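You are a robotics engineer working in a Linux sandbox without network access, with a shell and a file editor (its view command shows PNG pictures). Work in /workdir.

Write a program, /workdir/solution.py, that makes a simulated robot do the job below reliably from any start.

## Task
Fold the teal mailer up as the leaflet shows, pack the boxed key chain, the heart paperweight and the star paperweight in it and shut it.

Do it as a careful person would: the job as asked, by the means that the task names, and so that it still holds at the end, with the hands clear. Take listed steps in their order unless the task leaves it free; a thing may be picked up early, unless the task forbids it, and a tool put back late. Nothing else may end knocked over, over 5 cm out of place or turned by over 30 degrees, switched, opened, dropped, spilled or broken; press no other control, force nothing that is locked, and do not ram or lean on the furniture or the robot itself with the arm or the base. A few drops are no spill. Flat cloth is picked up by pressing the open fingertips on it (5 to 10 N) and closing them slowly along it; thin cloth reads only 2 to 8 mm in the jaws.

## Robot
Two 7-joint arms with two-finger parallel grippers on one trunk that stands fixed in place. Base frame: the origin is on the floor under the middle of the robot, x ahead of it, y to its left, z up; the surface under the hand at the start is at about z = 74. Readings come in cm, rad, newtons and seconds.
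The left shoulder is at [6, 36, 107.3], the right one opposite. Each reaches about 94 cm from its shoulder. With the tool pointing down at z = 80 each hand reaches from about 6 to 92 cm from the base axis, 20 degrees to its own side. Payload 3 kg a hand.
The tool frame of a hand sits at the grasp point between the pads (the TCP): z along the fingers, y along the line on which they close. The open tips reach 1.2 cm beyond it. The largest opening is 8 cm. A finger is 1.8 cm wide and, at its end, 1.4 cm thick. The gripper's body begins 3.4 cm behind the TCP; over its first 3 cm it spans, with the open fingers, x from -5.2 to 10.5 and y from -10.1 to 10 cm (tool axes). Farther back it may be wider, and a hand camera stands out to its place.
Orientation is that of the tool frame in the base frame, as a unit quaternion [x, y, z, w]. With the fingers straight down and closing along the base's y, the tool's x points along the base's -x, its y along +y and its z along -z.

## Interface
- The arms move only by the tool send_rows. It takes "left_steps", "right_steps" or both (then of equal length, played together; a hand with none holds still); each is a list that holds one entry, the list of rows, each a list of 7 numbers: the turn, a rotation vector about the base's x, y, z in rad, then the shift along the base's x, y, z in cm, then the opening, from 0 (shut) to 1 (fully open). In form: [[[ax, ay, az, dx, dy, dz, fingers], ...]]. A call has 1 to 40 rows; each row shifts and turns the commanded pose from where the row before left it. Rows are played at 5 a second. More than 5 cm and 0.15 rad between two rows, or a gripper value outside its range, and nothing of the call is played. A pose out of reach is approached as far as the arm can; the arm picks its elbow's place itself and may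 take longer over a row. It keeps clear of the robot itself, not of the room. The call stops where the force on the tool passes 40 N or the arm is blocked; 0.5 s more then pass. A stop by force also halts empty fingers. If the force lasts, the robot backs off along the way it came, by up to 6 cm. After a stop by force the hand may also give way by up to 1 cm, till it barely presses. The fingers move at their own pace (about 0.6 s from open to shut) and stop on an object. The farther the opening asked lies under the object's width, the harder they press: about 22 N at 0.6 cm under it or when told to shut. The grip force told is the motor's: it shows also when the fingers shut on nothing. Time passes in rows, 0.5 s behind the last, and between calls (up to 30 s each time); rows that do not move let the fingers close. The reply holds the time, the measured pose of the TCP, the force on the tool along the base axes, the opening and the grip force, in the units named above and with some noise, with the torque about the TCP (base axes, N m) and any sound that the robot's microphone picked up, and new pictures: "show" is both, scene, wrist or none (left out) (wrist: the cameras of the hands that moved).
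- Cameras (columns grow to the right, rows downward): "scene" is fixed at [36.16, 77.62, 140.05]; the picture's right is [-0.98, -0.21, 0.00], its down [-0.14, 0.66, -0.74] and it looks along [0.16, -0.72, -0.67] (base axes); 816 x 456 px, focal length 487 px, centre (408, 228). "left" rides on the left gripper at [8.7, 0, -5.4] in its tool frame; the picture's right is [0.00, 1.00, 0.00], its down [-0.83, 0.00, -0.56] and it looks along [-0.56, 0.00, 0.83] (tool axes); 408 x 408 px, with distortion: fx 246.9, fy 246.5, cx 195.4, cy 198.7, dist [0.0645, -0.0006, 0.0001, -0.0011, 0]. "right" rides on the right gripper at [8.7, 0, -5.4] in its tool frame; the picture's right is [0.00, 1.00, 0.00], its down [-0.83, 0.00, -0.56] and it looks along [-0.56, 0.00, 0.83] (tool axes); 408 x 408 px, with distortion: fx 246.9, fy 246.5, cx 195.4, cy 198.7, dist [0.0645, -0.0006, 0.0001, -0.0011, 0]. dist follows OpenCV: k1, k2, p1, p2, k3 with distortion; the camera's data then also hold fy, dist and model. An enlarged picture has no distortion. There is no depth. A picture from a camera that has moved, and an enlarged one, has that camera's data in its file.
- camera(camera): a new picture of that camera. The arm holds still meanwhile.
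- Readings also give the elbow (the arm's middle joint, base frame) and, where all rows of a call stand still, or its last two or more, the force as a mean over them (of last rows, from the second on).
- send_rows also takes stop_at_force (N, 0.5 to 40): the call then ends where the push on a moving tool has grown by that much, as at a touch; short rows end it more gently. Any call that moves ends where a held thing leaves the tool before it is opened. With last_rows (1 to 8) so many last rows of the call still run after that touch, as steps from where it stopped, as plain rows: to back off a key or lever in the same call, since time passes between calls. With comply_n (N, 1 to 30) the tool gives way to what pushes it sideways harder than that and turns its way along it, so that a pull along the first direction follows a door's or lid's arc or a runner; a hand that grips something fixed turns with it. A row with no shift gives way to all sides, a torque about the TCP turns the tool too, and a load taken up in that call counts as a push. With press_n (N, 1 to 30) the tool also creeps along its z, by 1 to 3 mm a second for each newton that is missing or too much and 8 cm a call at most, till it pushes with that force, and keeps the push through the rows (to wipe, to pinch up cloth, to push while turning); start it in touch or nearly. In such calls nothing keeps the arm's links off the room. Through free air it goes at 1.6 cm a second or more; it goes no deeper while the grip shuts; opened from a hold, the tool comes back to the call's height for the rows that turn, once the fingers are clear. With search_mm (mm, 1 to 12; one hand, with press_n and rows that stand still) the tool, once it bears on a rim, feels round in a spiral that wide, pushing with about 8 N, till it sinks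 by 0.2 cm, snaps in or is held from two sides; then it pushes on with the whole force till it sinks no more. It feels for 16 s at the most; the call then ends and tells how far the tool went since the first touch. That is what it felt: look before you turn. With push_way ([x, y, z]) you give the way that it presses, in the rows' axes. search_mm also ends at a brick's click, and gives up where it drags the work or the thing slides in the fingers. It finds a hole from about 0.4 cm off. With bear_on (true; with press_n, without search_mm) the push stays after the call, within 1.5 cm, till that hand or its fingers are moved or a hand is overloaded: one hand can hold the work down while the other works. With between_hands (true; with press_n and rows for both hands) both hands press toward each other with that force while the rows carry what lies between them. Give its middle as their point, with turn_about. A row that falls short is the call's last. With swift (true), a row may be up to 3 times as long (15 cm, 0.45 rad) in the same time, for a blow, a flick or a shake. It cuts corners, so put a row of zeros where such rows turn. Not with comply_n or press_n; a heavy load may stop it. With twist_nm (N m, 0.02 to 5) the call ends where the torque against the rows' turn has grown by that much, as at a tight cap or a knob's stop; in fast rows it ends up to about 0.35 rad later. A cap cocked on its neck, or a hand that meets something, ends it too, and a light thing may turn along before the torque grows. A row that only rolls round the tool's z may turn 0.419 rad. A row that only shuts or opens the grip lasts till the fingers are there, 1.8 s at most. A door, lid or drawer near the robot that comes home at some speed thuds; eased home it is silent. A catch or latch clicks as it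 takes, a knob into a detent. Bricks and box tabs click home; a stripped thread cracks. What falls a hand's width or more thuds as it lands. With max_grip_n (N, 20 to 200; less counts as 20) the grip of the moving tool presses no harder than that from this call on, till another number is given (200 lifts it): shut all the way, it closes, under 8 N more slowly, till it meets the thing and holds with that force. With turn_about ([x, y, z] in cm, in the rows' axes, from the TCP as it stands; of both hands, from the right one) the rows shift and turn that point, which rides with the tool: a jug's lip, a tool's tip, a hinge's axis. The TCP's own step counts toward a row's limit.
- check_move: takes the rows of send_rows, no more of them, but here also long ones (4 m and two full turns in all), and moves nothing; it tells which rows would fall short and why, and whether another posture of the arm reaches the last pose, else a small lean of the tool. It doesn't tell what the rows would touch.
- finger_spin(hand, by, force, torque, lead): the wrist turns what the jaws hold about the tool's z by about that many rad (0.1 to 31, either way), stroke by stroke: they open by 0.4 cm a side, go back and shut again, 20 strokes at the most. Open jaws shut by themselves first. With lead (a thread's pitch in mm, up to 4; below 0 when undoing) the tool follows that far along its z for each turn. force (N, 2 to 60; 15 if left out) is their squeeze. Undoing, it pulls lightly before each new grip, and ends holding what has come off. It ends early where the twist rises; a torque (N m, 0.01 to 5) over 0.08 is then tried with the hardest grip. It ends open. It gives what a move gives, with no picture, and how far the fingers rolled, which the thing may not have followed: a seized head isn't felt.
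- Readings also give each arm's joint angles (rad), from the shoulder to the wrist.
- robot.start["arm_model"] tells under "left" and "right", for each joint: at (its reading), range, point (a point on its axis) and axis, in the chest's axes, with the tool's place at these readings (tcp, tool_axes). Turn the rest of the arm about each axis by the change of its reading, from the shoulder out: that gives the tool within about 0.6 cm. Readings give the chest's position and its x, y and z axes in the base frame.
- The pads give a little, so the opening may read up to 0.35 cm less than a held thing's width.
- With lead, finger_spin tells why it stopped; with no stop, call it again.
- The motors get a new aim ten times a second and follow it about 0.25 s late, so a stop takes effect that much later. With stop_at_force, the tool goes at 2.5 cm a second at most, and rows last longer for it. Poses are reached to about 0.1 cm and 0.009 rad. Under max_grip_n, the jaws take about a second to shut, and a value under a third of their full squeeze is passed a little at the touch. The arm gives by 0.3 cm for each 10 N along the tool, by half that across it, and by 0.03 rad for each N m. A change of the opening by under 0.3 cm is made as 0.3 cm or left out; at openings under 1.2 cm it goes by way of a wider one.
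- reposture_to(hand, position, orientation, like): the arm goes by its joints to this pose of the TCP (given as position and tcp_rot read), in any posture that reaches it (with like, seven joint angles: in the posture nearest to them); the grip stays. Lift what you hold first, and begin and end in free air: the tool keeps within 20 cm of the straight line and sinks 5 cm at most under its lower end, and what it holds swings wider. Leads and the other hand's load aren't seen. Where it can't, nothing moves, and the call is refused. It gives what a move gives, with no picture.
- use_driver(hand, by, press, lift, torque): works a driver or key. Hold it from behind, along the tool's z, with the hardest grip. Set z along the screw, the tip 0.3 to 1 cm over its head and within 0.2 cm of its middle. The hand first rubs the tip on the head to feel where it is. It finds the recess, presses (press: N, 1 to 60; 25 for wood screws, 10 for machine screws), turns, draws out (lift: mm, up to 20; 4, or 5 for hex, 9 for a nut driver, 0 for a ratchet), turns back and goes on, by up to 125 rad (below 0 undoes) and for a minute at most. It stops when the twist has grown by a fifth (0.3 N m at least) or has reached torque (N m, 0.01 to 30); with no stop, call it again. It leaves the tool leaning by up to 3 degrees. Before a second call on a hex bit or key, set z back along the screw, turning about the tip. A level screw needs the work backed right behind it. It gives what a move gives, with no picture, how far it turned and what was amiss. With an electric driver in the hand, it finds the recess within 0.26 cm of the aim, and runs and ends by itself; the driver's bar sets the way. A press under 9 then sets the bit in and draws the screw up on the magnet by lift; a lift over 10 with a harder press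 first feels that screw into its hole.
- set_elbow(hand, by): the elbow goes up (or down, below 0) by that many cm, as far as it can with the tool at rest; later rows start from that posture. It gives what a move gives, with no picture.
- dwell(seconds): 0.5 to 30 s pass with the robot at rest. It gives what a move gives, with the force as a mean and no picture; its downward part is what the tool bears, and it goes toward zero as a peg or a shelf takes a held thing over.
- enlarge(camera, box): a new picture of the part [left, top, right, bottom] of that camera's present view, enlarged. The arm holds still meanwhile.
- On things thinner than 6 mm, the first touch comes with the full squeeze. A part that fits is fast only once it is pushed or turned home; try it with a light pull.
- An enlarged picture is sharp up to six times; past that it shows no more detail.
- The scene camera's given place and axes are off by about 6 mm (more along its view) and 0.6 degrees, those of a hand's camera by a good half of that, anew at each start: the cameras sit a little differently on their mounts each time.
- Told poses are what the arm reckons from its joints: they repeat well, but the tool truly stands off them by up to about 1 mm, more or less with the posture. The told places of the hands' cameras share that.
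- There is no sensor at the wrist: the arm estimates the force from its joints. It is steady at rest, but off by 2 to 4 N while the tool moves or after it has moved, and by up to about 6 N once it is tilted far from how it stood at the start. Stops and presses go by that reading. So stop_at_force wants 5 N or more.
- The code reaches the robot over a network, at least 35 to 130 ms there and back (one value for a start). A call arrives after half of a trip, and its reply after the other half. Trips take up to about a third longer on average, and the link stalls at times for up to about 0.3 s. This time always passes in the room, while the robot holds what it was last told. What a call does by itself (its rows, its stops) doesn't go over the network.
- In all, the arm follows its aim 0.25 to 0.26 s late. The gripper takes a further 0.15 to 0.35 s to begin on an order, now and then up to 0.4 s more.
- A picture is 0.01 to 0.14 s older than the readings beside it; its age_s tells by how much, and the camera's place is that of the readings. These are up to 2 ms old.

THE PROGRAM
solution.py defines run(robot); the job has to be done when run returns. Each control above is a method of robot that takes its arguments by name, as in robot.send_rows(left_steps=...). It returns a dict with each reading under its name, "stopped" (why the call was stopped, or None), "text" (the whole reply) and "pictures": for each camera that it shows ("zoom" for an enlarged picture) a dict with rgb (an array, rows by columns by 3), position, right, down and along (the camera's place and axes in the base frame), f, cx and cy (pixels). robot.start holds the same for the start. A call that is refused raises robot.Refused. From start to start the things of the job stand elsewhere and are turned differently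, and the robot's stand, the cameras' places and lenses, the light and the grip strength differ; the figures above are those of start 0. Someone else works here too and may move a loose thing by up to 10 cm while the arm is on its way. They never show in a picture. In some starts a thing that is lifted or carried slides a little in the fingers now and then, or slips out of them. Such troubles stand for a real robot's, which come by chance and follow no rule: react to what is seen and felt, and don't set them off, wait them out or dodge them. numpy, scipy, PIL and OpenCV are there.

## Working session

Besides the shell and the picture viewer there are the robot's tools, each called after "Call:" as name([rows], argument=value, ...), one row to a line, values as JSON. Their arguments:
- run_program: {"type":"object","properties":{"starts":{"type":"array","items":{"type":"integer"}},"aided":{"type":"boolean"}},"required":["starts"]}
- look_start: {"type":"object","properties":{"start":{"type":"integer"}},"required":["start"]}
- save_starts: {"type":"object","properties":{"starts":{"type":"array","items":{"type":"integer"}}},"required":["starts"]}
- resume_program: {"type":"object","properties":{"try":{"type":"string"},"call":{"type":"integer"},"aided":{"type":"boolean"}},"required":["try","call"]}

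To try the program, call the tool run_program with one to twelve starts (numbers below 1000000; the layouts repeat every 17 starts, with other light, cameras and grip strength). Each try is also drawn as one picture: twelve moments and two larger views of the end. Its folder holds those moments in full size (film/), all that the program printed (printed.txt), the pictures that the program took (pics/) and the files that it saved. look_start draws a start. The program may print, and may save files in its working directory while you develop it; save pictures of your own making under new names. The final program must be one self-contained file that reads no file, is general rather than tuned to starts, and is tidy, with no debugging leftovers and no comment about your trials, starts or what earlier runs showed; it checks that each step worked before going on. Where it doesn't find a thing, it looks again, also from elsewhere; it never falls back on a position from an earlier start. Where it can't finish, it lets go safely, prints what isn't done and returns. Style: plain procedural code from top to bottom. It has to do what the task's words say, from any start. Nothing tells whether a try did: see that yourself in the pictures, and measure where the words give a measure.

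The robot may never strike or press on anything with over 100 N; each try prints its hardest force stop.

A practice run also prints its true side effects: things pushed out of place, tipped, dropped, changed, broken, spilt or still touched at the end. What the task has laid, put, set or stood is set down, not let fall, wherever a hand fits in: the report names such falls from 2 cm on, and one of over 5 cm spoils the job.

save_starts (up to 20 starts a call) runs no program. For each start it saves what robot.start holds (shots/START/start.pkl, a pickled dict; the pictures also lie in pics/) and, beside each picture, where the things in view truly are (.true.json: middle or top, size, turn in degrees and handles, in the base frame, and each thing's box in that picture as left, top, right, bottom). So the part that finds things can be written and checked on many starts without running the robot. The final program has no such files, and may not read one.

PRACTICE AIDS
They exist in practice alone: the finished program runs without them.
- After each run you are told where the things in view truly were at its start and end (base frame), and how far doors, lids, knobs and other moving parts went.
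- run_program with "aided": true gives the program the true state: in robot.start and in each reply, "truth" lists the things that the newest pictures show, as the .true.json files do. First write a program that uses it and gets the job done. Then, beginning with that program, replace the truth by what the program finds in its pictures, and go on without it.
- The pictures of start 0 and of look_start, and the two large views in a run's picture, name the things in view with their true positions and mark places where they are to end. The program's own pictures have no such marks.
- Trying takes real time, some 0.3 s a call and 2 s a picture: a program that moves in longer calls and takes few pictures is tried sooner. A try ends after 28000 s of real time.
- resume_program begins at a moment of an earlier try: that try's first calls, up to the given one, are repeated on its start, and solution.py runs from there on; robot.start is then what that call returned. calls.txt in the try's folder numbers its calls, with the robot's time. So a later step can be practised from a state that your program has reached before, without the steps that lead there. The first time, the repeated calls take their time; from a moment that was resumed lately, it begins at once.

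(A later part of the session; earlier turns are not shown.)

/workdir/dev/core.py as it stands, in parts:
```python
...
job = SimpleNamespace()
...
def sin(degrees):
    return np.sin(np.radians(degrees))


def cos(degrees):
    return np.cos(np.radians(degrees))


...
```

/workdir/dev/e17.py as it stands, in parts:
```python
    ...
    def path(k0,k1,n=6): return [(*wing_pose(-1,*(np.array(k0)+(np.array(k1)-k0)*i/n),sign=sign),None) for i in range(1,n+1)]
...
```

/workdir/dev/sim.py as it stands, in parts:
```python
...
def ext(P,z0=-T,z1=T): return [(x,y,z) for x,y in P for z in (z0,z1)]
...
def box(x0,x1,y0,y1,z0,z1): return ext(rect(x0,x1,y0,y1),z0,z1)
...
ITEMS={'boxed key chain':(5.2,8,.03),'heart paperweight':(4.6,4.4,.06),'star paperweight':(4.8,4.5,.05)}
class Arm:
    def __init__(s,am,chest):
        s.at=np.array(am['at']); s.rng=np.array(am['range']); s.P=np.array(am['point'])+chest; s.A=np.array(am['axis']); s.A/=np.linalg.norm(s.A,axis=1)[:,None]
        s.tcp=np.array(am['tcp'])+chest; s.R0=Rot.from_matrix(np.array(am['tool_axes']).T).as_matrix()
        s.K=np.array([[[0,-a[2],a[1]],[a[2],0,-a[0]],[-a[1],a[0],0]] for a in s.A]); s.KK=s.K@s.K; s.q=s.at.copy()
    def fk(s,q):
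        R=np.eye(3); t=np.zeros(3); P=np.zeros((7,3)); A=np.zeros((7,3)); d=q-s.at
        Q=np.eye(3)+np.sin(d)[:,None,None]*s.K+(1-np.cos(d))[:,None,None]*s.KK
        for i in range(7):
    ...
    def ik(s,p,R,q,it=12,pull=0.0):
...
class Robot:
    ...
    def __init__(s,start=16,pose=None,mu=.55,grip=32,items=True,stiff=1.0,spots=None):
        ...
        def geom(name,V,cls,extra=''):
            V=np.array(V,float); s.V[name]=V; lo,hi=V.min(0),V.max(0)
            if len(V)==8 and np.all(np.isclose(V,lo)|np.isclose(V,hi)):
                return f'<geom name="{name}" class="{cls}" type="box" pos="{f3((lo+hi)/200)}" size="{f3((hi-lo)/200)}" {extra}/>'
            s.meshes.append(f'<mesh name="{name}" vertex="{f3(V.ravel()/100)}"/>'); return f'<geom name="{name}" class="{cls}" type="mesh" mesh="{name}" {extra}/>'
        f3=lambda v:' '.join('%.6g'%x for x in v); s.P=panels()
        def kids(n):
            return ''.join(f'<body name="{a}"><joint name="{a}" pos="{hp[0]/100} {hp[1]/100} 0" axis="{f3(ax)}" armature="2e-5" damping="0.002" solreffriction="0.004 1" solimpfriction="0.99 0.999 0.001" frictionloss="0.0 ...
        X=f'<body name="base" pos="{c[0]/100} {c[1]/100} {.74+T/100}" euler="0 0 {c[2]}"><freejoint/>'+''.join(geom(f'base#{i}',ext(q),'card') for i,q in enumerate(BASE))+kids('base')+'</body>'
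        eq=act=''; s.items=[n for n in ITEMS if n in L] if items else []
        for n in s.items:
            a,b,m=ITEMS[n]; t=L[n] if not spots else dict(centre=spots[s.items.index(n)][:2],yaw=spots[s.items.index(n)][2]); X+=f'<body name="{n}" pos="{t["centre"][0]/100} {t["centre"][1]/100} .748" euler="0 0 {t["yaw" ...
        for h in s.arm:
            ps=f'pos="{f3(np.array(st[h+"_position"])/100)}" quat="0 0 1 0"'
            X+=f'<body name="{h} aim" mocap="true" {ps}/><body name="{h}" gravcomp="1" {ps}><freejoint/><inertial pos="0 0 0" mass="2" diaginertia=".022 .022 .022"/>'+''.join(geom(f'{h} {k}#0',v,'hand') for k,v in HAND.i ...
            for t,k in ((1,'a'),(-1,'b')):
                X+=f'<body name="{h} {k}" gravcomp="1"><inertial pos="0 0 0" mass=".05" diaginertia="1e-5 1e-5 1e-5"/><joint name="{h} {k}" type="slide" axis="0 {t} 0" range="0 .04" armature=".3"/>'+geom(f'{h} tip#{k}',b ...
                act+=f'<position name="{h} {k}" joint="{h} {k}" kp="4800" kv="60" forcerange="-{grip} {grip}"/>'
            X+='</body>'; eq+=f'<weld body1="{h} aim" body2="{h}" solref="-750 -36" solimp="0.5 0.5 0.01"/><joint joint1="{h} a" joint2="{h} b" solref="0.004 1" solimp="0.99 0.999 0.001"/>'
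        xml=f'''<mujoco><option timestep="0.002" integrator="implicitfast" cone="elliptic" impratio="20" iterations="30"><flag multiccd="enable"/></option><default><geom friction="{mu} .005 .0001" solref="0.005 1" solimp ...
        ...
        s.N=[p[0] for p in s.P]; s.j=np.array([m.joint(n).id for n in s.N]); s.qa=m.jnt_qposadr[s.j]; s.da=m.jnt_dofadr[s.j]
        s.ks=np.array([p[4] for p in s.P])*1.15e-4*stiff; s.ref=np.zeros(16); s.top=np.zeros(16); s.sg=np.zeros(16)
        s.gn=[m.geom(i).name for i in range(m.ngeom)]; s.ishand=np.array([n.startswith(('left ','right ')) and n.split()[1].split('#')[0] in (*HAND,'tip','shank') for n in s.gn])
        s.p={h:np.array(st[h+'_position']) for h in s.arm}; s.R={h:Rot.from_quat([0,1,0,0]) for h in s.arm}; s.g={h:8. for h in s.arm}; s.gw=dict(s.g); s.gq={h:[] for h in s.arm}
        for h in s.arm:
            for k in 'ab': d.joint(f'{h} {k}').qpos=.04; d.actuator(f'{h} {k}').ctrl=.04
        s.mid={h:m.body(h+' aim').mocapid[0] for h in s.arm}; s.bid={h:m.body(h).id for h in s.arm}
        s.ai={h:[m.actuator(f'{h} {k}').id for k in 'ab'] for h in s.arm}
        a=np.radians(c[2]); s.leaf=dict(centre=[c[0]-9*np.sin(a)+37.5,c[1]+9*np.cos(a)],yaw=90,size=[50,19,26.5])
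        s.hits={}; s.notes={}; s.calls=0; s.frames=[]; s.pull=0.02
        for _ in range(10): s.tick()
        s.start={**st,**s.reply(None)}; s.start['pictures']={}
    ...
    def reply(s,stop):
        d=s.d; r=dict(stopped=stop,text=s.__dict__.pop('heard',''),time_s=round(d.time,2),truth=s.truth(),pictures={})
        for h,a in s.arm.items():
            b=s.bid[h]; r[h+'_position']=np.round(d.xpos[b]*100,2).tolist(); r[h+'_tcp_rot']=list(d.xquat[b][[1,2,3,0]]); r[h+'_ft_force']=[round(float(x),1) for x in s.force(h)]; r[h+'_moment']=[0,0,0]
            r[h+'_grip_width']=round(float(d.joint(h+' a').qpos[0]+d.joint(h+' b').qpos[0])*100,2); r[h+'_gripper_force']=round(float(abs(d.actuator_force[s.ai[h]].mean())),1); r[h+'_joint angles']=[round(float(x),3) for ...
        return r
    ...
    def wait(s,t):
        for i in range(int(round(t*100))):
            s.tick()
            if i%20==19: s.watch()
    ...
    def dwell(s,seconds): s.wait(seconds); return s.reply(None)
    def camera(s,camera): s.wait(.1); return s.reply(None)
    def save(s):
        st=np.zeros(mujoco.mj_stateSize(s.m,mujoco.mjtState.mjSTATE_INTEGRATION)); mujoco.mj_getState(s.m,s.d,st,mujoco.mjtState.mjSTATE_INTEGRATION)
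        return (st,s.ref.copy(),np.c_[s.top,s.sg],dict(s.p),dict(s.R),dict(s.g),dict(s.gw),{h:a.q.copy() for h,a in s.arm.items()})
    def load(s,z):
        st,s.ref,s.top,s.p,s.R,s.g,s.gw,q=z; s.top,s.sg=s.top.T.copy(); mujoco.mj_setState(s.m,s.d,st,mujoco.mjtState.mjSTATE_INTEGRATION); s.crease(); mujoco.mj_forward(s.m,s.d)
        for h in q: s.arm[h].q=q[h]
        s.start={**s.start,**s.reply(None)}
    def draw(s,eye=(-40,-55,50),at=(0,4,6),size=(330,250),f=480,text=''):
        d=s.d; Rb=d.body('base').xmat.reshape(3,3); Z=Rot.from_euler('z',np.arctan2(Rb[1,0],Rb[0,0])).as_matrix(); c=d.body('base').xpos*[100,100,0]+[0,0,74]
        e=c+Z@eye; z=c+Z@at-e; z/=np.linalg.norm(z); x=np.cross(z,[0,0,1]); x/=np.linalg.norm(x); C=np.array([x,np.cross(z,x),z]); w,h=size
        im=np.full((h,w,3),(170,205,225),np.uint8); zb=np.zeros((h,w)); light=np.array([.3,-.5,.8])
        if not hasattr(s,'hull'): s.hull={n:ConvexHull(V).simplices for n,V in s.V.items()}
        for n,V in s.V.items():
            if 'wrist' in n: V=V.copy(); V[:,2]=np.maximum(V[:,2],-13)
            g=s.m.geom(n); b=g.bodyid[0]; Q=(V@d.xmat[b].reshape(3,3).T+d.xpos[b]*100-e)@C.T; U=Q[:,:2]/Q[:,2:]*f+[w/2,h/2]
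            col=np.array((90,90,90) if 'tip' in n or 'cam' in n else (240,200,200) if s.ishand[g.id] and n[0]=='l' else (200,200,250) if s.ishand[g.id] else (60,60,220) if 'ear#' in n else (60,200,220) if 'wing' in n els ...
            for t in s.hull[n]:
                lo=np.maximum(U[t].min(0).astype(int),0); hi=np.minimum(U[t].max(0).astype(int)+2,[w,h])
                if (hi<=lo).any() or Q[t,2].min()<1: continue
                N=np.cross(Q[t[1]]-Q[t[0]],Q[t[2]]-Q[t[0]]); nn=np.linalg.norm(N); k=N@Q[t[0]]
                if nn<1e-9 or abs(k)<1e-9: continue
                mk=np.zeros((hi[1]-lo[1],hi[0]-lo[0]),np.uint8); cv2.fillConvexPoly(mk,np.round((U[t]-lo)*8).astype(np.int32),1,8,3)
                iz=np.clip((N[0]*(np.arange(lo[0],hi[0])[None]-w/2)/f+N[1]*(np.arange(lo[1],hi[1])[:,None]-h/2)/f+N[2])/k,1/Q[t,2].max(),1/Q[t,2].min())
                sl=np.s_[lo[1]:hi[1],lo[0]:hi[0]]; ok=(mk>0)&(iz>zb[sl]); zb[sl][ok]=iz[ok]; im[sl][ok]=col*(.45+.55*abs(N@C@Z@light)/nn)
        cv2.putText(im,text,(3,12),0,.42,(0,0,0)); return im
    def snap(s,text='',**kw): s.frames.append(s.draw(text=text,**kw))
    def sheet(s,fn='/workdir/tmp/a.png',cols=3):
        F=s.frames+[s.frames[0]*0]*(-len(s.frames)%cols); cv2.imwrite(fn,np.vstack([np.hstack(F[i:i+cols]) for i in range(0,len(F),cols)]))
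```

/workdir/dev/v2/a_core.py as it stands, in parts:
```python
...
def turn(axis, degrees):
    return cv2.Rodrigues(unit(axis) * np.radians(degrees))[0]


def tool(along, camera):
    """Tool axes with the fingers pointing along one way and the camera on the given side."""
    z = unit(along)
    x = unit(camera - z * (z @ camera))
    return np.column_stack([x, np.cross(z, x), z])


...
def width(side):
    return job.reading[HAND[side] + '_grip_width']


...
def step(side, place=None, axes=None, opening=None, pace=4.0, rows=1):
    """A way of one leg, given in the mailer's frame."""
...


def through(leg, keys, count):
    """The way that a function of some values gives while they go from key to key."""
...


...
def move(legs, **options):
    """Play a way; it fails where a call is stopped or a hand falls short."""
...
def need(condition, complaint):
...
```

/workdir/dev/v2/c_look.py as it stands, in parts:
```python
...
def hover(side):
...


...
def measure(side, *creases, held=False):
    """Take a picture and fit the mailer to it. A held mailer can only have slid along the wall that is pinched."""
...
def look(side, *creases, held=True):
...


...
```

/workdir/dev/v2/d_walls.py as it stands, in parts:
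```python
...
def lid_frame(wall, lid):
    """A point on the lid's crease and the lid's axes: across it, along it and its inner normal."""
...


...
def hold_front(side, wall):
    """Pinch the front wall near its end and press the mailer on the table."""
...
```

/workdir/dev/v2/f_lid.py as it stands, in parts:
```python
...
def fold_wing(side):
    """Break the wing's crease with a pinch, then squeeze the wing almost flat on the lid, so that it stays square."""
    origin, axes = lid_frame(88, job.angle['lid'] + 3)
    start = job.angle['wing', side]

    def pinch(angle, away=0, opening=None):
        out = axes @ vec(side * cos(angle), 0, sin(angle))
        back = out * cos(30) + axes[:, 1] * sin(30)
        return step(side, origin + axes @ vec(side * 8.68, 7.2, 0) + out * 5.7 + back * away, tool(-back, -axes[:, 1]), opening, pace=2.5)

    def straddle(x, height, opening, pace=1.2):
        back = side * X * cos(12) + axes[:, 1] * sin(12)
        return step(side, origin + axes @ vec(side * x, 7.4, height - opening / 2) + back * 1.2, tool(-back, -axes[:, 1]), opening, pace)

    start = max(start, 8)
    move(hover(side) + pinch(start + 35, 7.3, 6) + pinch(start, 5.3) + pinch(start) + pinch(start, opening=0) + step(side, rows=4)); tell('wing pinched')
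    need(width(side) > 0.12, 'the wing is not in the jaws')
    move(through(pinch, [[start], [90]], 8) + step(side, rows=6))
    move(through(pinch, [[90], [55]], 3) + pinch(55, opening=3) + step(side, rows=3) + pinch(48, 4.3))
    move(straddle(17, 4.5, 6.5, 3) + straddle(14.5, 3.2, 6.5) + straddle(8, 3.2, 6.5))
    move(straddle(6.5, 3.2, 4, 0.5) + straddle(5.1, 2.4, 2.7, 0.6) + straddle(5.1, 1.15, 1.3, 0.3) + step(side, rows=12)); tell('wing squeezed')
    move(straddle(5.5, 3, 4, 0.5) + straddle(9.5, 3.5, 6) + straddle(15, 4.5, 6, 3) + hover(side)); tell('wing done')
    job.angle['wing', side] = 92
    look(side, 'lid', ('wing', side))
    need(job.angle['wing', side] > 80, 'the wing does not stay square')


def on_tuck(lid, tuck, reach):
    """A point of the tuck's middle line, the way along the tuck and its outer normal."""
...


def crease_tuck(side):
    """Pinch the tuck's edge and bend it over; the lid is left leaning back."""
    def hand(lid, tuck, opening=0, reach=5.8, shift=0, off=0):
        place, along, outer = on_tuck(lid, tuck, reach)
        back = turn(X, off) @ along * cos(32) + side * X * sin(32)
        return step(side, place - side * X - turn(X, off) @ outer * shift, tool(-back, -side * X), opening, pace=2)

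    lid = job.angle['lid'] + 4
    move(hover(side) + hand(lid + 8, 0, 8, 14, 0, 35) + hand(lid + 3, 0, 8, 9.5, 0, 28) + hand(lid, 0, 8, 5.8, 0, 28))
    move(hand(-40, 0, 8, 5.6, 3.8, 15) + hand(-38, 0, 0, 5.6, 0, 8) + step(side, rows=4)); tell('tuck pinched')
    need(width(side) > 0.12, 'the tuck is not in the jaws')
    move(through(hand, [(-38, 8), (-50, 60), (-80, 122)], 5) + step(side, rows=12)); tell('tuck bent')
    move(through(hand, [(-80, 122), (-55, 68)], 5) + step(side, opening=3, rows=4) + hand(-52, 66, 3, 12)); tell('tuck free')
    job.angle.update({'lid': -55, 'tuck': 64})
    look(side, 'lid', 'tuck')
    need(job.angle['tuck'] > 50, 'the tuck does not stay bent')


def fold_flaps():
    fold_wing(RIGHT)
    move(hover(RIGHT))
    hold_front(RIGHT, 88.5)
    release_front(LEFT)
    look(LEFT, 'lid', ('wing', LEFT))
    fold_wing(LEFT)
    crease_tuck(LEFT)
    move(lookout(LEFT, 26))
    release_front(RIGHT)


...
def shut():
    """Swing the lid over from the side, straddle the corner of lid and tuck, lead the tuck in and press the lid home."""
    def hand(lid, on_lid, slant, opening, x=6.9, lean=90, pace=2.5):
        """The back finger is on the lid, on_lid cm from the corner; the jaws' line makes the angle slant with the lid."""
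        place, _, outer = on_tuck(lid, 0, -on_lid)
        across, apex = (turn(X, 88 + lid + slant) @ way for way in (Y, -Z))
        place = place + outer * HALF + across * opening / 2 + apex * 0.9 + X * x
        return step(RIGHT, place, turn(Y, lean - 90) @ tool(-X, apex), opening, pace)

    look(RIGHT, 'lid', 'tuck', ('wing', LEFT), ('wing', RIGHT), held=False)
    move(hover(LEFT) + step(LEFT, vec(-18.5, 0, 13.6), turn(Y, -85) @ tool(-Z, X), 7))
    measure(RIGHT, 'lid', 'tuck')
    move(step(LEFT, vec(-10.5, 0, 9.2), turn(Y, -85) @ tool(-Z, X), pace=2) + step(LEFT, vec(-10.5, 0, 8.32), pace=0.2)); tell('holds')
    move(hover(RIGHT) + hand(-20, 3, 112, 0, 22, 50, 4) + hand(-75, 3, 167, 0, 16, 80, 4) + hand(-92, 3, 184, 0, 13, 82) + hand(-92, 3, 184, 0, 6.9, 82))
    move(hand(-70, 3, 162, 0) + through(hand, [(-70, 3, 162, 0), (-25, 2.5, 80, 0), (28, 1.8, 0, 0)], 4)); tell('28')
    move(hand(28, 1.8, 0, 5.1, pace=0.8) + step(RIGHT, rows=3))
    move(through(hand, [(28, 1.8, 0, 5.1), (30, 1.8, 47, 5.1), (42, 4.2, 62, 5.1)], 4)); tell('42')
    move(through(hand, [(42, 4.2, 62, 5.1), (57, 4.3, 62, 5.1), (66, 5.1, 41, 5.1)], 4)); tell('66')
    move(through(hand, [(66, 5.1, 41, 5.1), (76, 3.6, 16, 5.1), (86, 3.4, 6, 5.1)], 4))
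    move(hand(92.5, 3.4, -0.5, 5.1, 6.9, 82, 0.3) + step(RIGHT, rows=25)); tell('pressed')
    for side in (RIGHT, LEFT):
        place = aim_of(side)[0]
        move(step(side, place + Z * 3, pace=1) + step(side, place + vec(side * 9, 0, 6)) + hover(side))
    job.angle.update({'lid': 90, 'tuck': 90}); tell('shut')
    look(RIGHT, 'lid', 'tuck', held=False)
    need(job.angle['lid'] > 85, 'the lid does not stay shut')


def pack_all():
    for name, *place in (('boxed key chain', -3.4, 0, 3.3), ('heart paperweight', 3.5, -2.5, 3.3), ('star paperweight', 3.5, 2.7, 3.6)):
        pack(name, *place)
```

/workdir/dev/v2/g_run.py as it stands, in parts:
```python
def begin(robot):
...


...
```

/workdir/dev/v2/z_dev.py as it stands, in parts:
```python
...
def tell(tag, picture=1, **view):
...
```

```bash
cd /workdir/dev; python - <<'E'
s=open('sim.py').read()
s=s.replace("""    def camera(s,camera): s.wait(.1); return s.reply(None)
""","""    def camera(s,camera):
        s.wait(.1); r=s.reply(None)
        if camera=='scene': return r
        d=s.d; b=s.bid[camera]; R=d.xmat[b].reshape(3,3); e0=d.xpos[b]*100+R@[8.7,0,-5.4]; C0=np.array([[0,1,0],[-.8265,0,-.5629],[-.5629,0,.8265]])@R.T
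        er=np.random.default_rng(s.seed*2+(camera=='left')).normal(size=6); e=e0+R@er[:3]*.3; C=Rot.from_rotvec(er[3:]*.005).as_matrix()@C0
        im=np.full((408,408,3),(205,180,135),np.uint8); zb=np.zeros((408,408)); f=247.; parts=[]
        if not hasattr(s,'hull'): s.hull={n:ConvexHull(V).simplices for n,V in s.V.items()}
        for n,V in s.V.items():
            b=s.m.geom(n).bodyid[0]; col=(25,25,25) if 'tip' in n else (200,200,205) if s.ishand[s.m.geom(n).id] else (235,235,230) if 'key' in n else (110,80,90) if 'heart' in n else (70,80,120) if 'star' in n else (15,110,115)
            tri=V[s.hull[n]]
            if 'paper' in n:
                P=OUTLINE[n[:-2]]; tri=np.concatenate([(lambda W:W[ConvexHull(W).simplices])(np.array(ext([(0,0),P[i-1],P[i]],-.8,.8))) for i in range(len(P))])
            parts.append(((tri@d.xmat[b].reshape(3,3).T+d.xpos[b]*100-e)@C.T,np.array(col)))
        for tri,col in parts:
            for Q in tri:
                if Q[:,2].min()<1: continue
                U=Q[:,:2]/Q[:,2:]*f+[195.4,198.7]; lo=np.maximum(U.min(0).astype(int),0); hi=np.minimum(U.max(0).astype(int)+2,408)
                if (hi<=lo).any(): continue
                N=np.cross(Q[1]-Q[0],Q[2]-Q[0]); nn=np.linalg.norm(N); k=N@Q[0]
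                if nn<1e-9 or abs(k)<1e-9: continue
                x,y=np.arange(lo[0],hi[0])[None],np.arange(lo[1],hi[1])[:,None]; E=[(U[i,0]-U[i-1,0])*(y-U[i,1])-(U[i,1]-U[i-1,1])*(x-U[i,0]) for i in range(3)]
                iz=(N[0]*(x-195.4)/f+N[1]*(y-198.7)/f+N[2])/k; sl=np.s_[lo[1]:hi[1],lo[0]:hi[0]]
                ok=(((E[0]>=0)&(E[1]>=0)&(E[2]>=0))|((E[0]<=0)&(E[1]<=0)&(E[2]<=0)))&(iz>zb[sl]); zb[sl][ok]=iz[ok]; im[sl][ok]=col*(.6+.4*abs(N@C[:,2])/nn)
        r['pictures']={camera:dict(rgb=im,position=e0,right=C0[0],down=C0[1],along=C0[2],f=f,fy=f,cx=195.4,cy=198.7,dist=np.zeros(5))}; s.last=im
        return r
    def check_move(s,left_steps=None,right_steps=None):
        bad=[]
        for h,v in (('left',left_steps),('right',right_steps)):
            if not v: continue
            a=s.arm[h]; q,p,R=a.q.copy(),s.p[h],s.R[h]
            for i,w in enumerate(np.array(v[0])):
                n=1+int(max(np.linalg.norm(w[:3])/.15,np.linalg.norm(w[3:6])/4))
                for k in range(n):
                    p=p+w[3:6]/n; R=Rot.from_rotvec(w[:3]/n)*R; q,e,er=a.ik(p,R.as_matrix(),q,pull=s.pull)
                if e>.15 or er>.02: bad.append('%d(%.1f)'%(i,e))
        return dict(text='short '+' '.join(bad) if bad else 'ok')
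""")
s=s.replace("class Arm:","""HH=[(0.1,-2.45),(1.2,-1.55),(2,-0.45),(2.3,0.65),(2,1.55),(1.3,1.95),(0.6,1.85),(0.1,1.3)]
OUTLINE={'heart paperweight':HH+[(-x,y) for x,y in HH[::-1]],'star paperweight':[(r*np.sin(k*np.pi/5),r*np.cos(k*np.pi/5)) for k,r in enumerate([2.5,1.3]*5)]}
class Arm:""")
s=s.replace("geom(n+'#0',box(-a/2,a/2,-b/2,b/2,-.8,.8),'item'","geom(n+'#0',ext(OUTLINE[n],-.8,.8) if n in OUTLINE else box(-a/2,a/2,-b/2,b/2,-.8,.8),'item'")
s=s.replace("s.hits={}; s.notes={}; s.calls=0;","s.seed=start; s.hits={}; s.notes={}; s.calls=0;")
s=s.replace("s.leaf=dict(centre=[c[0]-9*np.sin(a)+37.5,","s.leaf=dict(centre=[c[0]-9*np.sin(a)+36.5,")
open('sim.py','w').write(s)
E
cat > tv.py <<'E'
"""tv.py START FIRST LAST [view]: run stages of v2 in the replica"""
import sys,pickle,glob; sys.path.insert(0,'/workdir/dev')
import sim,numpy as np
g={}; exec(compile(''.join(open(f).read() for f in sorted(glob.glob('/workdir/dev/v2/[a-z]_*.py'))),'prog','exec'),g); globals().update(g)
ST=[survey,clear_table,raise_walls,fold_sides,fold_flaps,pack_all,shut]
def new(**kw):
    r=sim.Robot(**kw); r.args=kw; r.film=True; r.view={}; return r
def keep(r,name): pickle.dump((r.args,r.save(),{k:v for k,v in vars(job).items() if k!='robot'}),open(f'/workdir/tmp/{name}.pkl','wb'))
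def resume(name):
    args,z,d=pickle.load(open(f'/workdir/tmp/{name}.pkl','rb')); r=new(**args); r.load(z); vars(job).update(d,robot=r); return r
if __name__=='__main__':
    s,a,b=map(int,sys.argv[1:4])
    if a==0: r=new(start=s); begin(r)
    else: r=resume('v%d_%d'%(s,a-1))
    if len(sys.argv)>4: r.view=eval(sys.argv[4])
    try:
        for k in range(a,b+1): r.frames=[]; ST[k](); keep(r,'v%d_%d'%(s,k))
    except Failed as e: print('FAILED',e); tell('failed')
    finally:
        if r.frames: r.sheet(cols=4)
        import cv2; cv2.imwrite('/workdir/tmp/b.png',r.last[...,::-1])
E
time python tv.py 14 0 6 2>&1 | cut -c1-190
```

```text
FAILED the blank was not found
#2   2 failed: d -9.2,-4.8,0.1 171/0 |  | L 0,0,0 w8.00 R 0,0,0 w8.00 
real	0m3.320s
user	0m2.275s
sys	0m0.267s
```

View /workdir/tmp/b.png

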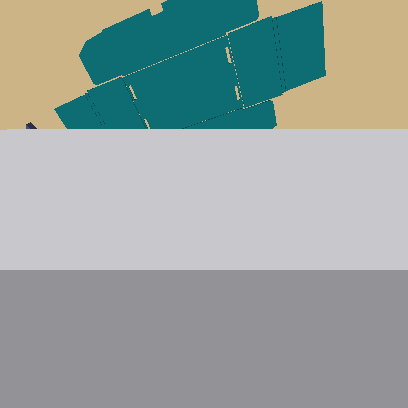

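```bash
cd /workdir/dev; python - <<'E'
s=open('sim.py').read()
s=s.replace("""            b=s.m.geom(n).bodyid[0]; col=(25""","""            if n.startswith((camera+' cam',camera+' bracket')): continue
            b=s.m.geom(n).bodyid[0]; col=(25""")
open('sim.py','w').write(s)
E
time python tv.py 14 0 6 2>&1 | cut -c1-190
```

```text
#10  18 survey: d 0.0,-0.0,0.1 0/0 |  | L 0,0,0 w8.00 R 0,0,0 w8.00 
  v0 sta 0.89 e0.0,0.0 1; hea 0.92 e0.0,0.0 -3; box 0.96 e0.1,-0.1 1
  v0 sta 0.94 e0.1,0.1 1; hea 0.90 e0.1,0.2 -7; box 0.96 e0.2,-0.0 1
  v0 box 0.95 e0.3,-0.0 1
#19  28 gripped: d 0.0,-0.0,0.1 0/0 |  | L 0,0,0 w8.00 R 0,0,-0 w5.19 [r q4 0.0]
  v0 sta 0.88 e0.1,0.1 1; hea 0.93 e0.1,0.0 -5
  v0 hea 0.92 e0.1,-0.2 -3
#28  40 gripped: d 0.0,-0.0,0.1 0/0 |  | L 0,0,0 w8.00 R 0,-0,0 w4.39 [r q4 0.9]
  v0 sta 0.92 e0.1,-0.0 1; box 0.77 e0.6,0.4 -15
  v0 sta 0.91 e0.2,-0.1 -2
#37  53 gripped: d 0.0,-0.0,0.1 0/0 |  | L 0,0,0 w8.00 R 0,-0,-0 w4.52 
#40  61 cleared: d 0.0,-0.0,0.1 0/0 |  | L 0,0,0 w8.00 R 0,0,0 w8.00 
CHECK ok
namespace(hand=-1, side=-1, camera=-1)
  v0 q1.00 d 0.0,-0.0,0.1 0/0 lw0/-0
#49  76 prise: d 0.2,-0.1,0.1 -0/0 | lw10 | L 0,0,0 w7.27 R 0,0,0 w8.00 L.tip>table:4
  v0 q1.00 d 0.0,-0.0,0.1 -0/0 lw10/10
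#57  89 prise: d 0.2,-0.1,0.1 -0/0 | lw19 | L 0,0,0 w7.27 R 0,0,0 w8.00 L.tip>table:4
  v0 q1.00 d 0.1,-0.1,0.1 -0/0 lw18/18
#65 103 prise: d 0.2,-0.1,0.1 -0/0 | lw26 | L 0,0,0 w7.27 R 0,0,0 w8.00 L.tip>table:5
  v0 q1.00 d 0.0,-0.1,0.1 -0/0 lw24/25
#69 109 hook: d -0.1,0.0,0.2 -0/0 | lw65 | L -0,-0,0 w0.27 R 0,0,0 w8.00 
#70 111 drag: d 0.0,0.1,0.2 -0/0 |  | L 0,0,0 w0.27 R 0,0,0 w8.00 
  v0 q1.00 d -0.0,-0.0,0.2 0/0 lw60/65 rw-1/0
#74 118 lowered: d 0.0,0.1,1.3 0/7 | F2 B4 lid3 | L -0,0,0 w0.27 R 0,-0,-0 w4.01 R.shank>front wall:0
#75 120 pinched: d 0.1,-0.2,0.6 0/3 | F47 lid-1 | L 1,-4,1 w0.27 R -1,3,0 w0.28 R.shank>front wall:2
#83 137 held: d 0.2,0.3,0.1 1/0 | F163 B-0 lid1 lfe-64 rfe-64 | L -1,2,2 w0.27 R 0,-2,5 w3.04 [r q3 0.1]
#85 142 holds: d 0.2,0.1,0.2 0/0 | F86 lfe-35 rfe-35 | L 1,-1,-0 w0.27 R -1,1,14 w0.28 
#87 153 138: d 0.1,-0.1,0.1 1/0 | B134 lid-97 lfe-33 lw28 rfe-33 | L -3,-1,5 w0.27 R -0,0,12 w0.27 
#89 158 free: d 0.2,-0.0,0.2 1/0 | B70 lid-50 lw32 | L 0,0,0 w4.00 R -1,0,10 w0.27 [l q4 1.1]
  v0 q0.95 d 0.0,0.0,0.2 0/0 B68/70 lid-49/-50 lw30/32 lfe-24/-32 lbe-0/-0
  v0 q0.95 d 0.0,0.0,0.2 0/0 B62/62 lid-54/-54
#98 173 ear in: d 0.1,0.1,0.2 -0/0 | B62 lid-56 lfe160 rfe-31 | L -1,1,0 w-0.33 R 0,-0,8 w0.27 L.shank>l front ear:2 [l q4 0.6]
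#99 175 ear free: d 0.1,0.1,0.2 -0/0 | lfe94 lw31 | L 0,0,0 w-0.32 R 0,-0,8 w0.27 
#104 188 ear squeezed: d 0.1,0.0,0.1 -0/0 | B88 lid-72 lfe91 lbe180 lw36 | L -2,2,14 w0.28 R 1,-0,6 w0.27 L.palm>l lid wing:0 L.shank>back wall:3 L.bracket>l lid wing:1
FAILED the back wall and its ear are not in the jaws
#104 188 failed: d 0.1,0.0,0.1 -0/0 |  | L -2,2,14 w0.28 R 1,-0,6 w0.27 
real	0m59.563s
user	1m0.277s
sys	0m0.391s
```

```bash
cd /workdir/dev; python - <<'E'
s=open('sim.py').read()
s=s.replace("""armature="2e-5" damping""","""range="-172 172" solreflimit="0.004 1" solimplimit="0.99 0.999 0.001" armature="2e-5" damping""")
open('sim.py','w').write(s)
E
time python tv.py 14 3 6 2>&1 | cut -c1-190
```

```text
#2 173 ear in: d 0.1,0.1,0.2 -0/0 | F87 B62 lid-56 lfe160 lw31 rfe-31 | L -1,1,0 w-0.33 R 0,-0,8 w0.27 L.shank>l front ear:2 [l q4 0.6]
#3 175 ear free: d 0.1,0.1,0.2 -0/0 | lfe94 | L 0,0,0 w-0.32 R 0,-0,8 w0.27 
#8 188 ear squeezed: d 0.1,0.1,0.1 -1/0 | B87 lid-68 lfe91 lbe172 lw34 | L -1,1,14 w0.66 R 0,0,6 w0.27 L.palm>l lid wing:0 L.shank>back wall:3 L.bracket>l lid wing:1
#14 206 ear squeezed: d 0.2,0.2,0.2 0/0 | F89 lfe88 lw32 rbe172 rw21 | L -3,0,8 w0.65 R 5,-0,5 w0.69 L.bracket>l lid wing:3 R.palm>r lid wing:4
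  v0 q0.98 d 0.1,-0.0,0.2 -0/0 lid-65/-65 lfe90/88 lbe103/101
#21 219 lifted: d 0.1,-0.5,2.8 -3/21 | lid-57 lbe100 lo3 rw12 | L 0,0,0 w6.50 R 0,-0,-0 w0.68 R.palm>r lid wing:4 R.bracket>r lid wing:3
#23 223 down: d 0.0,0.1,0.2 -1/0 | B85 lo14 lt8 li8 | L -0,-0,-0 w6.51 R 2,0,8 w0.68 R.palm>r lid wing:5 R.bracket>r lid wing:3 L.shank>l inner wall:2
#24 228 upright: d 0.0,0.1,0.1 -1/0 | lid-59 lfe90 lbe98 lo90 rw14 | L -1,-0,0 w6.51 R 3,0,7 w0.68 R.palm>r lid wing:5 R.bracket>r lid wing:3
#25 230 let go: d -0.0,0.1,0.1 -1/0 | lo50 lt0 li0 | L 0,0,0 w3.30 R 4,0,7 w0.68 R.palm>r lid wing:4 R.bracket>r lid wing:3 L.shank>l inner wall:0
#27 236 180: d -0.0,0.2,0.1 -1/0 | lo88 lt81 li17 | L 0,0,4 w3.33 R 5,0,6 w0.67 R.palm>r lid wing:4 R.bracket>r lid wing:3 L.shank>l inner wall:4
#29 238 down: d -0.1,0.2,0.1 -1/0 | lbe92 lo90 lt97 li50 | L 0,0,2 w3.35 R 4,0,5 w0.67 R.palm>r lid wing:4 R.bracket>r lid wing:3
    heard: click, click
#30 241 w 0.9: d -0.0,0.2,0.1 -0/0 | lbe90 lt90 li90 | L -0,-0,0 w0.93 R 3,1,5 w0.67 R.palm>r lid wing:3 R.bracket>r lid wing:3
#31 242 pressed: d -0.0,0.2,0.1 -0/0 | lid-61 | L -0,0,21 w0.93 R 3,1,4 w0.67 R.palm>r lid wing:3 R.bracket>r lid wing:3 L.palm>l wall top:11
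#32 246 off: d -0.1,0.2,0.1 -0/0 |  | L 0,0,0 w2.50 R 2,0,4 w0.67 R.palm>r lid wing:3 R.bracket>r lid wing:3 L.palm>l wall top:10
  v0 q0.99 d 0.0,-0.0,0.1 -0/0 lo91/90 lid-61/-60 lw29/30
#36 254 holds: d -0.0,0.1,0.1 -0/0 |  | L 1,1,14 w0.28 R 1,-0,3 w0.66 R.palm>r lid wing:3 R.bracket>r lid wing:2
  v0 q0.96 d -0.1,-0.1,0.2 0/0 lid-57/-54 rfe-36/-30 rbe101/101
#41 269 ear in: d 0.0,0.2,0.2 0/0 | B84 lid-55 lw30 rfe162 rbe99 rw4 | L -0,1,10 w0.27 R 1,1,0 w-0.33 R.palm>r lid wing:1 R.shank>r front ear:1
#42 270 ear free: d 0.0,0.2,0.2 0/0 | rfe95 | L -0,1,10 w0.27 R 0,0,0 w-0.32 
#44 274 lifted: d 0.0,0.7,2.9 -0/23 | ro-2 | L 0,-0,-1 w0.27 R -0,0,1 w6.51 
#46 278 down: d -0.0,0.1,0.2 1/0 | lid-58 rfe93 ro14 rt8 ri8 | L -0,0,10 w0.27 R 0,-0,-0 w6.51 R.shank>r inner wall:3
#47 283 upright: d -0.0,0.1,0.2 1/0 | rbe97 ro90 | L -0,0,9 w0.27 R 1,-0,0 w6.51 [arms 2.7]
#48 286 let go: d -0.0,0.1,0.2 1/0 | ro50 rt0 ri0 | L -0,0,8 w0.27 R 0,0,0 w3.30 R.shank>r inner wall:0
#50 292 180: d -0.1,0.1,0.1 1/0 | rfe91 ro88 rt81 ri17 | L -1,0,8 w0.27 R -0,-0,4 w3.34 R.shank>r inner wall:6
#52 294 down: d -0.1,0.1,0.1 1/0 | rbe90 rt93 ri56 | L -2,0,7 w0.27 R -1,0,1 w3.33 
    heard: click, click
#53 296 w 0.9: d -0.1,0.1,0.1 1/0 | ro90 rt90 ri90 | L -2,0,7 w0.27 R -2,-0,0 w0.94 
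#54 298 pressed: d -0.1,0.1,0.1 1/0 |  | L -2,0,7 w0.27 R -2,0,21 w0.95 R.palm>r wall top:11
#55 301 off: d -0.1,0.1,0.1 1/0 |  | L -2,0,6 w0.27 R 0,0,0 w2.50 R.palm>r wall top:7
  v0 q0.99 d -0.1,-0.1,0.1 -0/0 ro90/90 lid-59/-56 rw-1/4
#58 308 wing pinched: d -0.0,0.1,0.3 1/1 | lid-54 rw8 | L -2,0,5 w0.27 R 0,0,-0 w0.28 
#62 325 wing squeezed: d -0.3,0.4,0.4 3/2 | rw156 | L -3,1,5 w0.28 R 3,0,-0 w1.43 
#63 329 wing done: d -0.1,0.1,0.1 1/0 | lid-57 rw92 | L -1,0,4 w0.27 R 0,0,0 w6.00 
  v0 q1.00 d -0.1,-0.0,0.1 0/0 lid-60/-57 rw105/91
#67 337 holds: d 0.0,-0.0,0.2 0/0 | rw89 | L -1,-1,3 w0.27 R 0,0,13 w0.28 
  v0 q0.95 d 0.1,-0.1,0.2 -0/0 lid-59/-56 lw30/30
#71 349 wing pinched: d 0.2,0.1,0.2 -1/1 | lid-54 rw87 | L -1,0,-0 w0.28 R -0,0,11 w0.27 
#75 364 wing squeezed: d 0.4,0.5,0.4 -3/2 | lid-55 lw156 | L -3,1,-0 w1.43 R 1,2,8 w0.28 
#76 368 wing done: d 0.2,0.2,0.2 -1/0 | lw91 | L 0,0,0 w6.00 R 0,1,7 w0.27 
  v0 q0.95 d 0.1,-0.0,0.2 -0/0 lid-59/-56 lw143/90
#80 379 tuck pinched: d -0.0,0.0,0.2 -1/0 | B86 lid-39 tuck10 lw88 | L -1,0,0 w0.28 R 0,-0,6 w0.27 L.bump>tuck flap:9 [l leaflet -1.6]
#81 384 tuck bent: d -0.0,0.0,0.1 -1/0 | B89 lid-80 tuck121 rw85 | L -1,1,2 w0.28 R 0,-0,5 w0.27 
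#82 387 tuck free: d -0.0,0.0,0.2 -1/0 | B84 lid-53 tuck66 | L 0,0,0 w3.00 R 0,-0,5 w0.27 
  v0 q0.95 d 0.1,-0.0,0.1 -0/0 lid-57/-53 tuck60/65
  v0 box 0.96 e0.1,0.0 0; hea 0.89 e0.2,-0.1 5
  v0 box 1.00 e0.3,-0.0 0; hea 0.91 e0.2,-0.1 -63
#93 404 gripped: d 0.0,-0.0,0.1 -0/0 | tuck64 lw85 | L 0,0,0 w8.00 R 0,0,-0 w5.19 
  v0 q0.99 d 0.1,-0.0,0.1 0/0 lid-58/-54 tuck58/64
#97 411 in: d 0.1,-0.0,0.1 0/0 | lid-54 | L 0,0,0 w8.00 R 0,0,-0 w5.19 
#98 414 packed: d 0.1,-0.0,0.1 0/0 |  | L 0,0,0 w8.00 R 0,0,0 w6.39 
  v0 hea 0.93 e0.1,-0.0 -1; sta 0.91 e0.1,-0.1 -0
  v0 hea 0.93 e0.2,-0.1 -2; sta 0.93 e0.1,-0.1 -0
#105 422 gripped: d 0.1,-0.0,0.1 0/0 |  | L 0,0,0 w8.00 R 0,0,0 w4.43 
  v0 q0.99 d 0.1,-0.0,0.1 0/0 lid-59/-55 tuck58/64
#109 429 in: d 0.1,-0.0,0.1 0/0 |  | L 0,0,0 w8.00 R 0,0,-1 w4.41 
#110 433 packed: d 0.1,-0.0,0.1 0/0 |  | L 0,0,0 w8.00 R 0,0,0 w5.61 
  v0 sta 0.94 e0.1,-0.0 -0
  v0 sta 0.92 e0.2,-0.0 -0
#117 441 gripped: d 0.1,-0.0,0.1 0/0 |  | L 0,0,0 w8.00 R 0,0,0 w4.51 
  v0 q0.99 d 0.1,-0.0,0.1 -0/0 lid-59/-55 tuck58/64
#121 448 in: d 0.1,-0.0,0.1 -0/0 | lid-60 | L 0,0,0 w8.00 R -0,-0,1 w4.51 R.bump>lid:2
#122 452 packed: d 0.1,-0.0,0.1 -0/0 |  | L 0,0,0 w8.00 R 0,0,0 w5.71 R.bump>lid:2
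  v0 q1.00 d -0.1,-0.0,0.1 0/0 lid-62/-59 tuck57/64 lw89/85 rw118/85
  v0 q1.00 d -0.1,-0.0,0.1 0/0 lid-62/-58 tuck57/64
#127 461 holds: d -0.1,-0.0,0.1 0/0 | lid-58 | L 0,0,8 w7.00 R 0,0,0 w8.00 
#129 470 28: d -0.1,-0.0,0.1 0/0 | B90 lid24 | L 0,0,8 w7.00 R 0,0,0 w-0.32 R.shank>lid:1
#131 475 42: d -0.1,-0.4,0.1 -1/0 | lid27 tuck118 lt96 li84 | L 0,1,7 w7.00 R -1,8,32 w5.53 R.shank>lid:1 R.shank>r lid wing:12
FAILED a move was stopped: force 40 N in row 0
#132 476 failed: d -0.1,-0.4,0.2 -1/0 | lt93 li87 rw87 | L -0,-0,2 w7.00 R -1,4,9 w5.55 R.shank>r lid wing:21
real	0m56.700s
user	0m57.421s
sys	0m0.260s
```

```bash
cd /workdir/dev; python - <<'E'
s=open('v2/f_lid.py').read()
a=s.index("    def hand(lid, tuck, opening=0"); b=s.index("    need(width(side) > 0.12, 'the tuck is not")
s=s[:a]+'''    def hand(lid, tuck, opening=0, reach=5.7, shift=0, off=0):
        """Shift and off move and turn the hand toward the tuck's inner side."""
        place, along, outer = on_tuck(lid, tuck, reach)
        back = turn(X, off) @ along * cos(27) + side * X * sin(27)
        return step(side, place + side * X * 2.5 - turn(X, off) @ outer * shift, tool(-back, -side * X), opening, pace=2)

    lid = job.angle['lid'] + job.angle['back'] - 88
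    move(hover(side) + hand(lid + 22, 0, 7, 7.5, 0, -20 - lid) + hand(lid + 8, 0, 7, 7.5, 1, -6 - lid) + hand(lid, 0, 7, 5.4, 1, 2 - lid))
    move(through(hand, [(lid, 0, 7, 5.4, 2.3, 2 - lid), (-28, 0, 7, 5.5, 3.1, 12)], 4) + hand(-28, 0, off=8) + step(side, rows=4)); tell('tuck pinched')
'''+s[b:]
s=s.replace("[(-38, 8), (-50, 60), (-80, 122)]","[(-28, 8), (-48, 60), (-78, 122)]").replace("[(-80, 122), (-55, 68)]","[(-78, 122), (-55, 68)]")
s=s.replace("straddle(5.1, 1.15, 1.3, 0.3) + step(side, rows=12)","straddle(4.9, 1.05, 1.2, 0.3) + step(side, rows=15)")
s=s.replace("origin, axes = lid_frame(88, job.angle['lid'] + 3)","origin, axes = lid_frame(88, job.angle['lid'] + job.angle['back'] - 84)")
s=s.replace("""    look(side, 'lid', ('wing', side))
    need(job.angle['wing', side] > 80, 'the wing does not stay square')
""","")
s=s.replace("""    look(LEFT, 'lid', ('wing', LEFT))
    fold_wing(LEFT)
""","""    look(LEFT, 'lid', ('wing', LEFT), ('wing', RIGHT))
    fold_wing(LEFT)
    look(LEFT, 'lid')
""").replace("""    move(hover(RIGHT))
    hold_front(RIGHT, 88.5)""","""    hold_front(RIGHT, 88.5)""")
s=s.replace("look(RIGHT, 'lid', 'tuck', ('wing', LEFT), ('wing', RIGHT), held=False)","measure(LEFT, 'lid', 'tuck', ('wing', RIGHT))\n    look(RIGHT, 'lid', 'tuck', ('wing', LEFT), held=False)")
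s=s.replace("('heart paperweight', 3.5, -2.5, 3.3), ('star paperweight', 3.5, 2.7, 3.6)","('heart paperweight', 2.8, -2.2, 3.3), ('star paperweight', 4.2, 2.2, 3.5)").replace("-3.4, 0, 3.3","-3.6, 0.3, 3.3")
open('v2/f_lid.py','w').write(s)
E
time python tv.py 14 4 6 2>&1 | cut -c1-190
```

```text
#1 308 wing pinched: d -0.0,0.1,0.3 1/1 | F90 B84 lid-54 lfe90 lbe90 lw30 lo90 lt90 li90 rfe90 rbe90 rw8 ro90 rt90 ri90 | L -2,0,5 w0.27 R 0,0,-0 w0.28 
#5 326 wing squeezed: d -0.4,0.5,0.4 4/2 | B85 lid-56 rw159 | L -3,1,5 w0.28 R 3,1,-0 w1.32 
#6 330 wing done: d -0.1,0.1,0.1 1/0 | B84 rw93 | L -1,-0,4 w0.27 R 0,0,0 w6.00 
#7 335 holds: d 0.0,-0.0,0.2 0/0 | rw91 | L -1,-1,3 w0.27 R 0,0,13 w0.28 
  v0 q1.00 d 0.1,-0.1,0.2 -0/0 lid-60/-56 lw30/30 rw91/90
#11 346 wing pinched: d 0.1,0.1,0.2 -1/1 | lid-54 rw89 | L -1,0,-0 w0.28 R -0,0,11 w0.27 
#15 362 wing squeezed: d 0.5,0.5,0.4 -4/2 | B85 lid-56 lw158 | L -3,1,-0 w1.33 R 2,2,8 w0.28 
#16 366 wing done: d 0.2,0.2,0.2 -1/0 | F88 B84 lw93 rw87 | L 0,0,0 w6.00 R 0,0,7 w0.27 
  v0 q1.00 d 0.0,-0.0,0.2 -0/0 lid-59/-56
#20 377 tuck pinched: d -0.0,0.1,0.2 -1/1 | B88 lid-33 tuck11 lw90 | L -1,-0,-0 w0.28 R 0,0,6 w0.27 R.palm>r lid wing:1 [l leaflet 2.6]
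#21 382 tuck bent: d -0.0,0.1,0.1 -1/0 | B90 lid-80 tuck120 lw95 | L -0,1,5 w0.28 R 0,0,5 w0.27 L.bump>l lid wing:14
#22 385 tuck free: d -0.0,0.1,0.1 -1/0 | B84 lid-53 tuck67 lw93 | L 0,0,0 w3.00 R 0,0,5 w0.27 
  v0 q1.00 d 0.1,-0.0,0.1 -0/0 lid-57/-54 tuck60/66
  v0 box 0.96 e0.1,0.0 0; hea 0.89 e0.1,-0.0 6
  v0 box 1.00 e0.3,-0.0 0; hea 0.93 e0.3,-0.1 -5
#33 402 gripped: d -0.0,-0.0,0.1 -0/0 | tuck64 lw89 | L 0,0,0 w8.00 R 0,0,-0 w5.19 
  v0 q0.98 d 0.1,-0.0,0.1 0/0 lid-58/-54 tuck57/63
#37 409 in: d 0.1,-0.0,0.1 0/0 |  | L 0,0,0 w8.00 R 0,0,-0 w5.19 
#38 412 packed: d 0.1,-0.0,0.1 0/0 |  | L 0,0,0 w8.00 R 0,0,0 w6.39 
  v0 hea 0.92 e0.1,-0.0 -3; sta 0.91 e0.1,-0.1 -0
  v0 hea 0.91 e0.2,-0.1 -4; sta 0.93 e0.1,-0.1 -0
#45 421 gripped: d 0.1,-0.0,0.1 0/0 | lid-55 | L 0,0,0 w8.00 R 0,-0,0 w4.40 
  v0 q0.98 d 0.1,-0.0,0.1 0/0 lid-59/-55 tuck57/63
#49 428 in: d 0.1,-0.0,0.1 0/0 | lw87 | L 0,0,0 w8.00 R 0,0,-1 w4.39 
#50 431 packed: d 0.1,-0.0,0.1 0/0 |  | L 0,0,0 w8.00 R 0,0,0 w5.59 
  v0 sta 0.94 e0.1,-0.0 -0
  v0 sta 0.92 e0.2,-0.0 -0
#57 440 gripped: d 0.1,-0.0,0.1 0/0 |  | L 0,0,0 w8.00 R 0,0,0 w4.51 
  v0 q0.98 d 0.1,-0.0,0.1 -0/0 lid-59/-55 tuck57/63
#61 447 in: d 0.1,-0.0,0.1 -0/0 | lid-56 | L 0,0,0 w8.00 R -1,-0,2 w4.51 R.cam>front wall:1 R.bump>lid:11
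#62 450 packed: d 0.1,-0.0,0.1 -0/0 |  | L 0,0,0 w8.00 R 0,0,0 w5.71 R.cam>front wall:1 R.bump>lid:1
  v0 q0.97 d 0.0,-0.0,0.1 -0/0 lid-60/-56 tuck57/63 rw95/87
  v0 q1.00 d -0.0,-0.0,0.1 0/0 lid-60/-56 tuck56/63 lw90/86
  v0 q1.00 d -0.0,-0.0,0.1 0/0 lid-60/-56 tuck56/63
#68 459 holds: d -0.0,-0.0,0.1 0/0 |  | L 0,0,8 w7.00 R 0,0,0 w8.00 
#70 468 28: d -0.0,-0.0,0.1 0/0 | B90 lid24 | L 0,0,8 w7.00 R 0,0,0 w-0.32 R.shank>lid:1
#72 473 42: d -0.0,-0.0,0.1 0/0 | B84 lid52 tuck106 lw88 | L 0,0,8 w7.00 R 0,-1,1 w5.13 R.shank>lid:1
#73 476 66: d -0.0,-0.0,0.1 0/0 | lid72 tuck102 | L 0,0,8 w7.00 R 0,-3,2 w5.16 
#75 484 pressed: d -0.0,-0.0,0.1 0/0 | F85 B90 lid91 tuck88 | L 0,0,8 w7.00 R -1,0,1 w5.10 R.shank>lid:2
#77 493 shut: d -0.0,-0.0,0.1 0/0 |  | L 0,0,0 w7.00 R 0,0,0 w5.10 
  v0 q1.00 d 0.0,0.1,0.1 -0/0 lid154/91 tuck86/88
real	0m41.723s
user	0m41.940s
sys	0m0.359s
```

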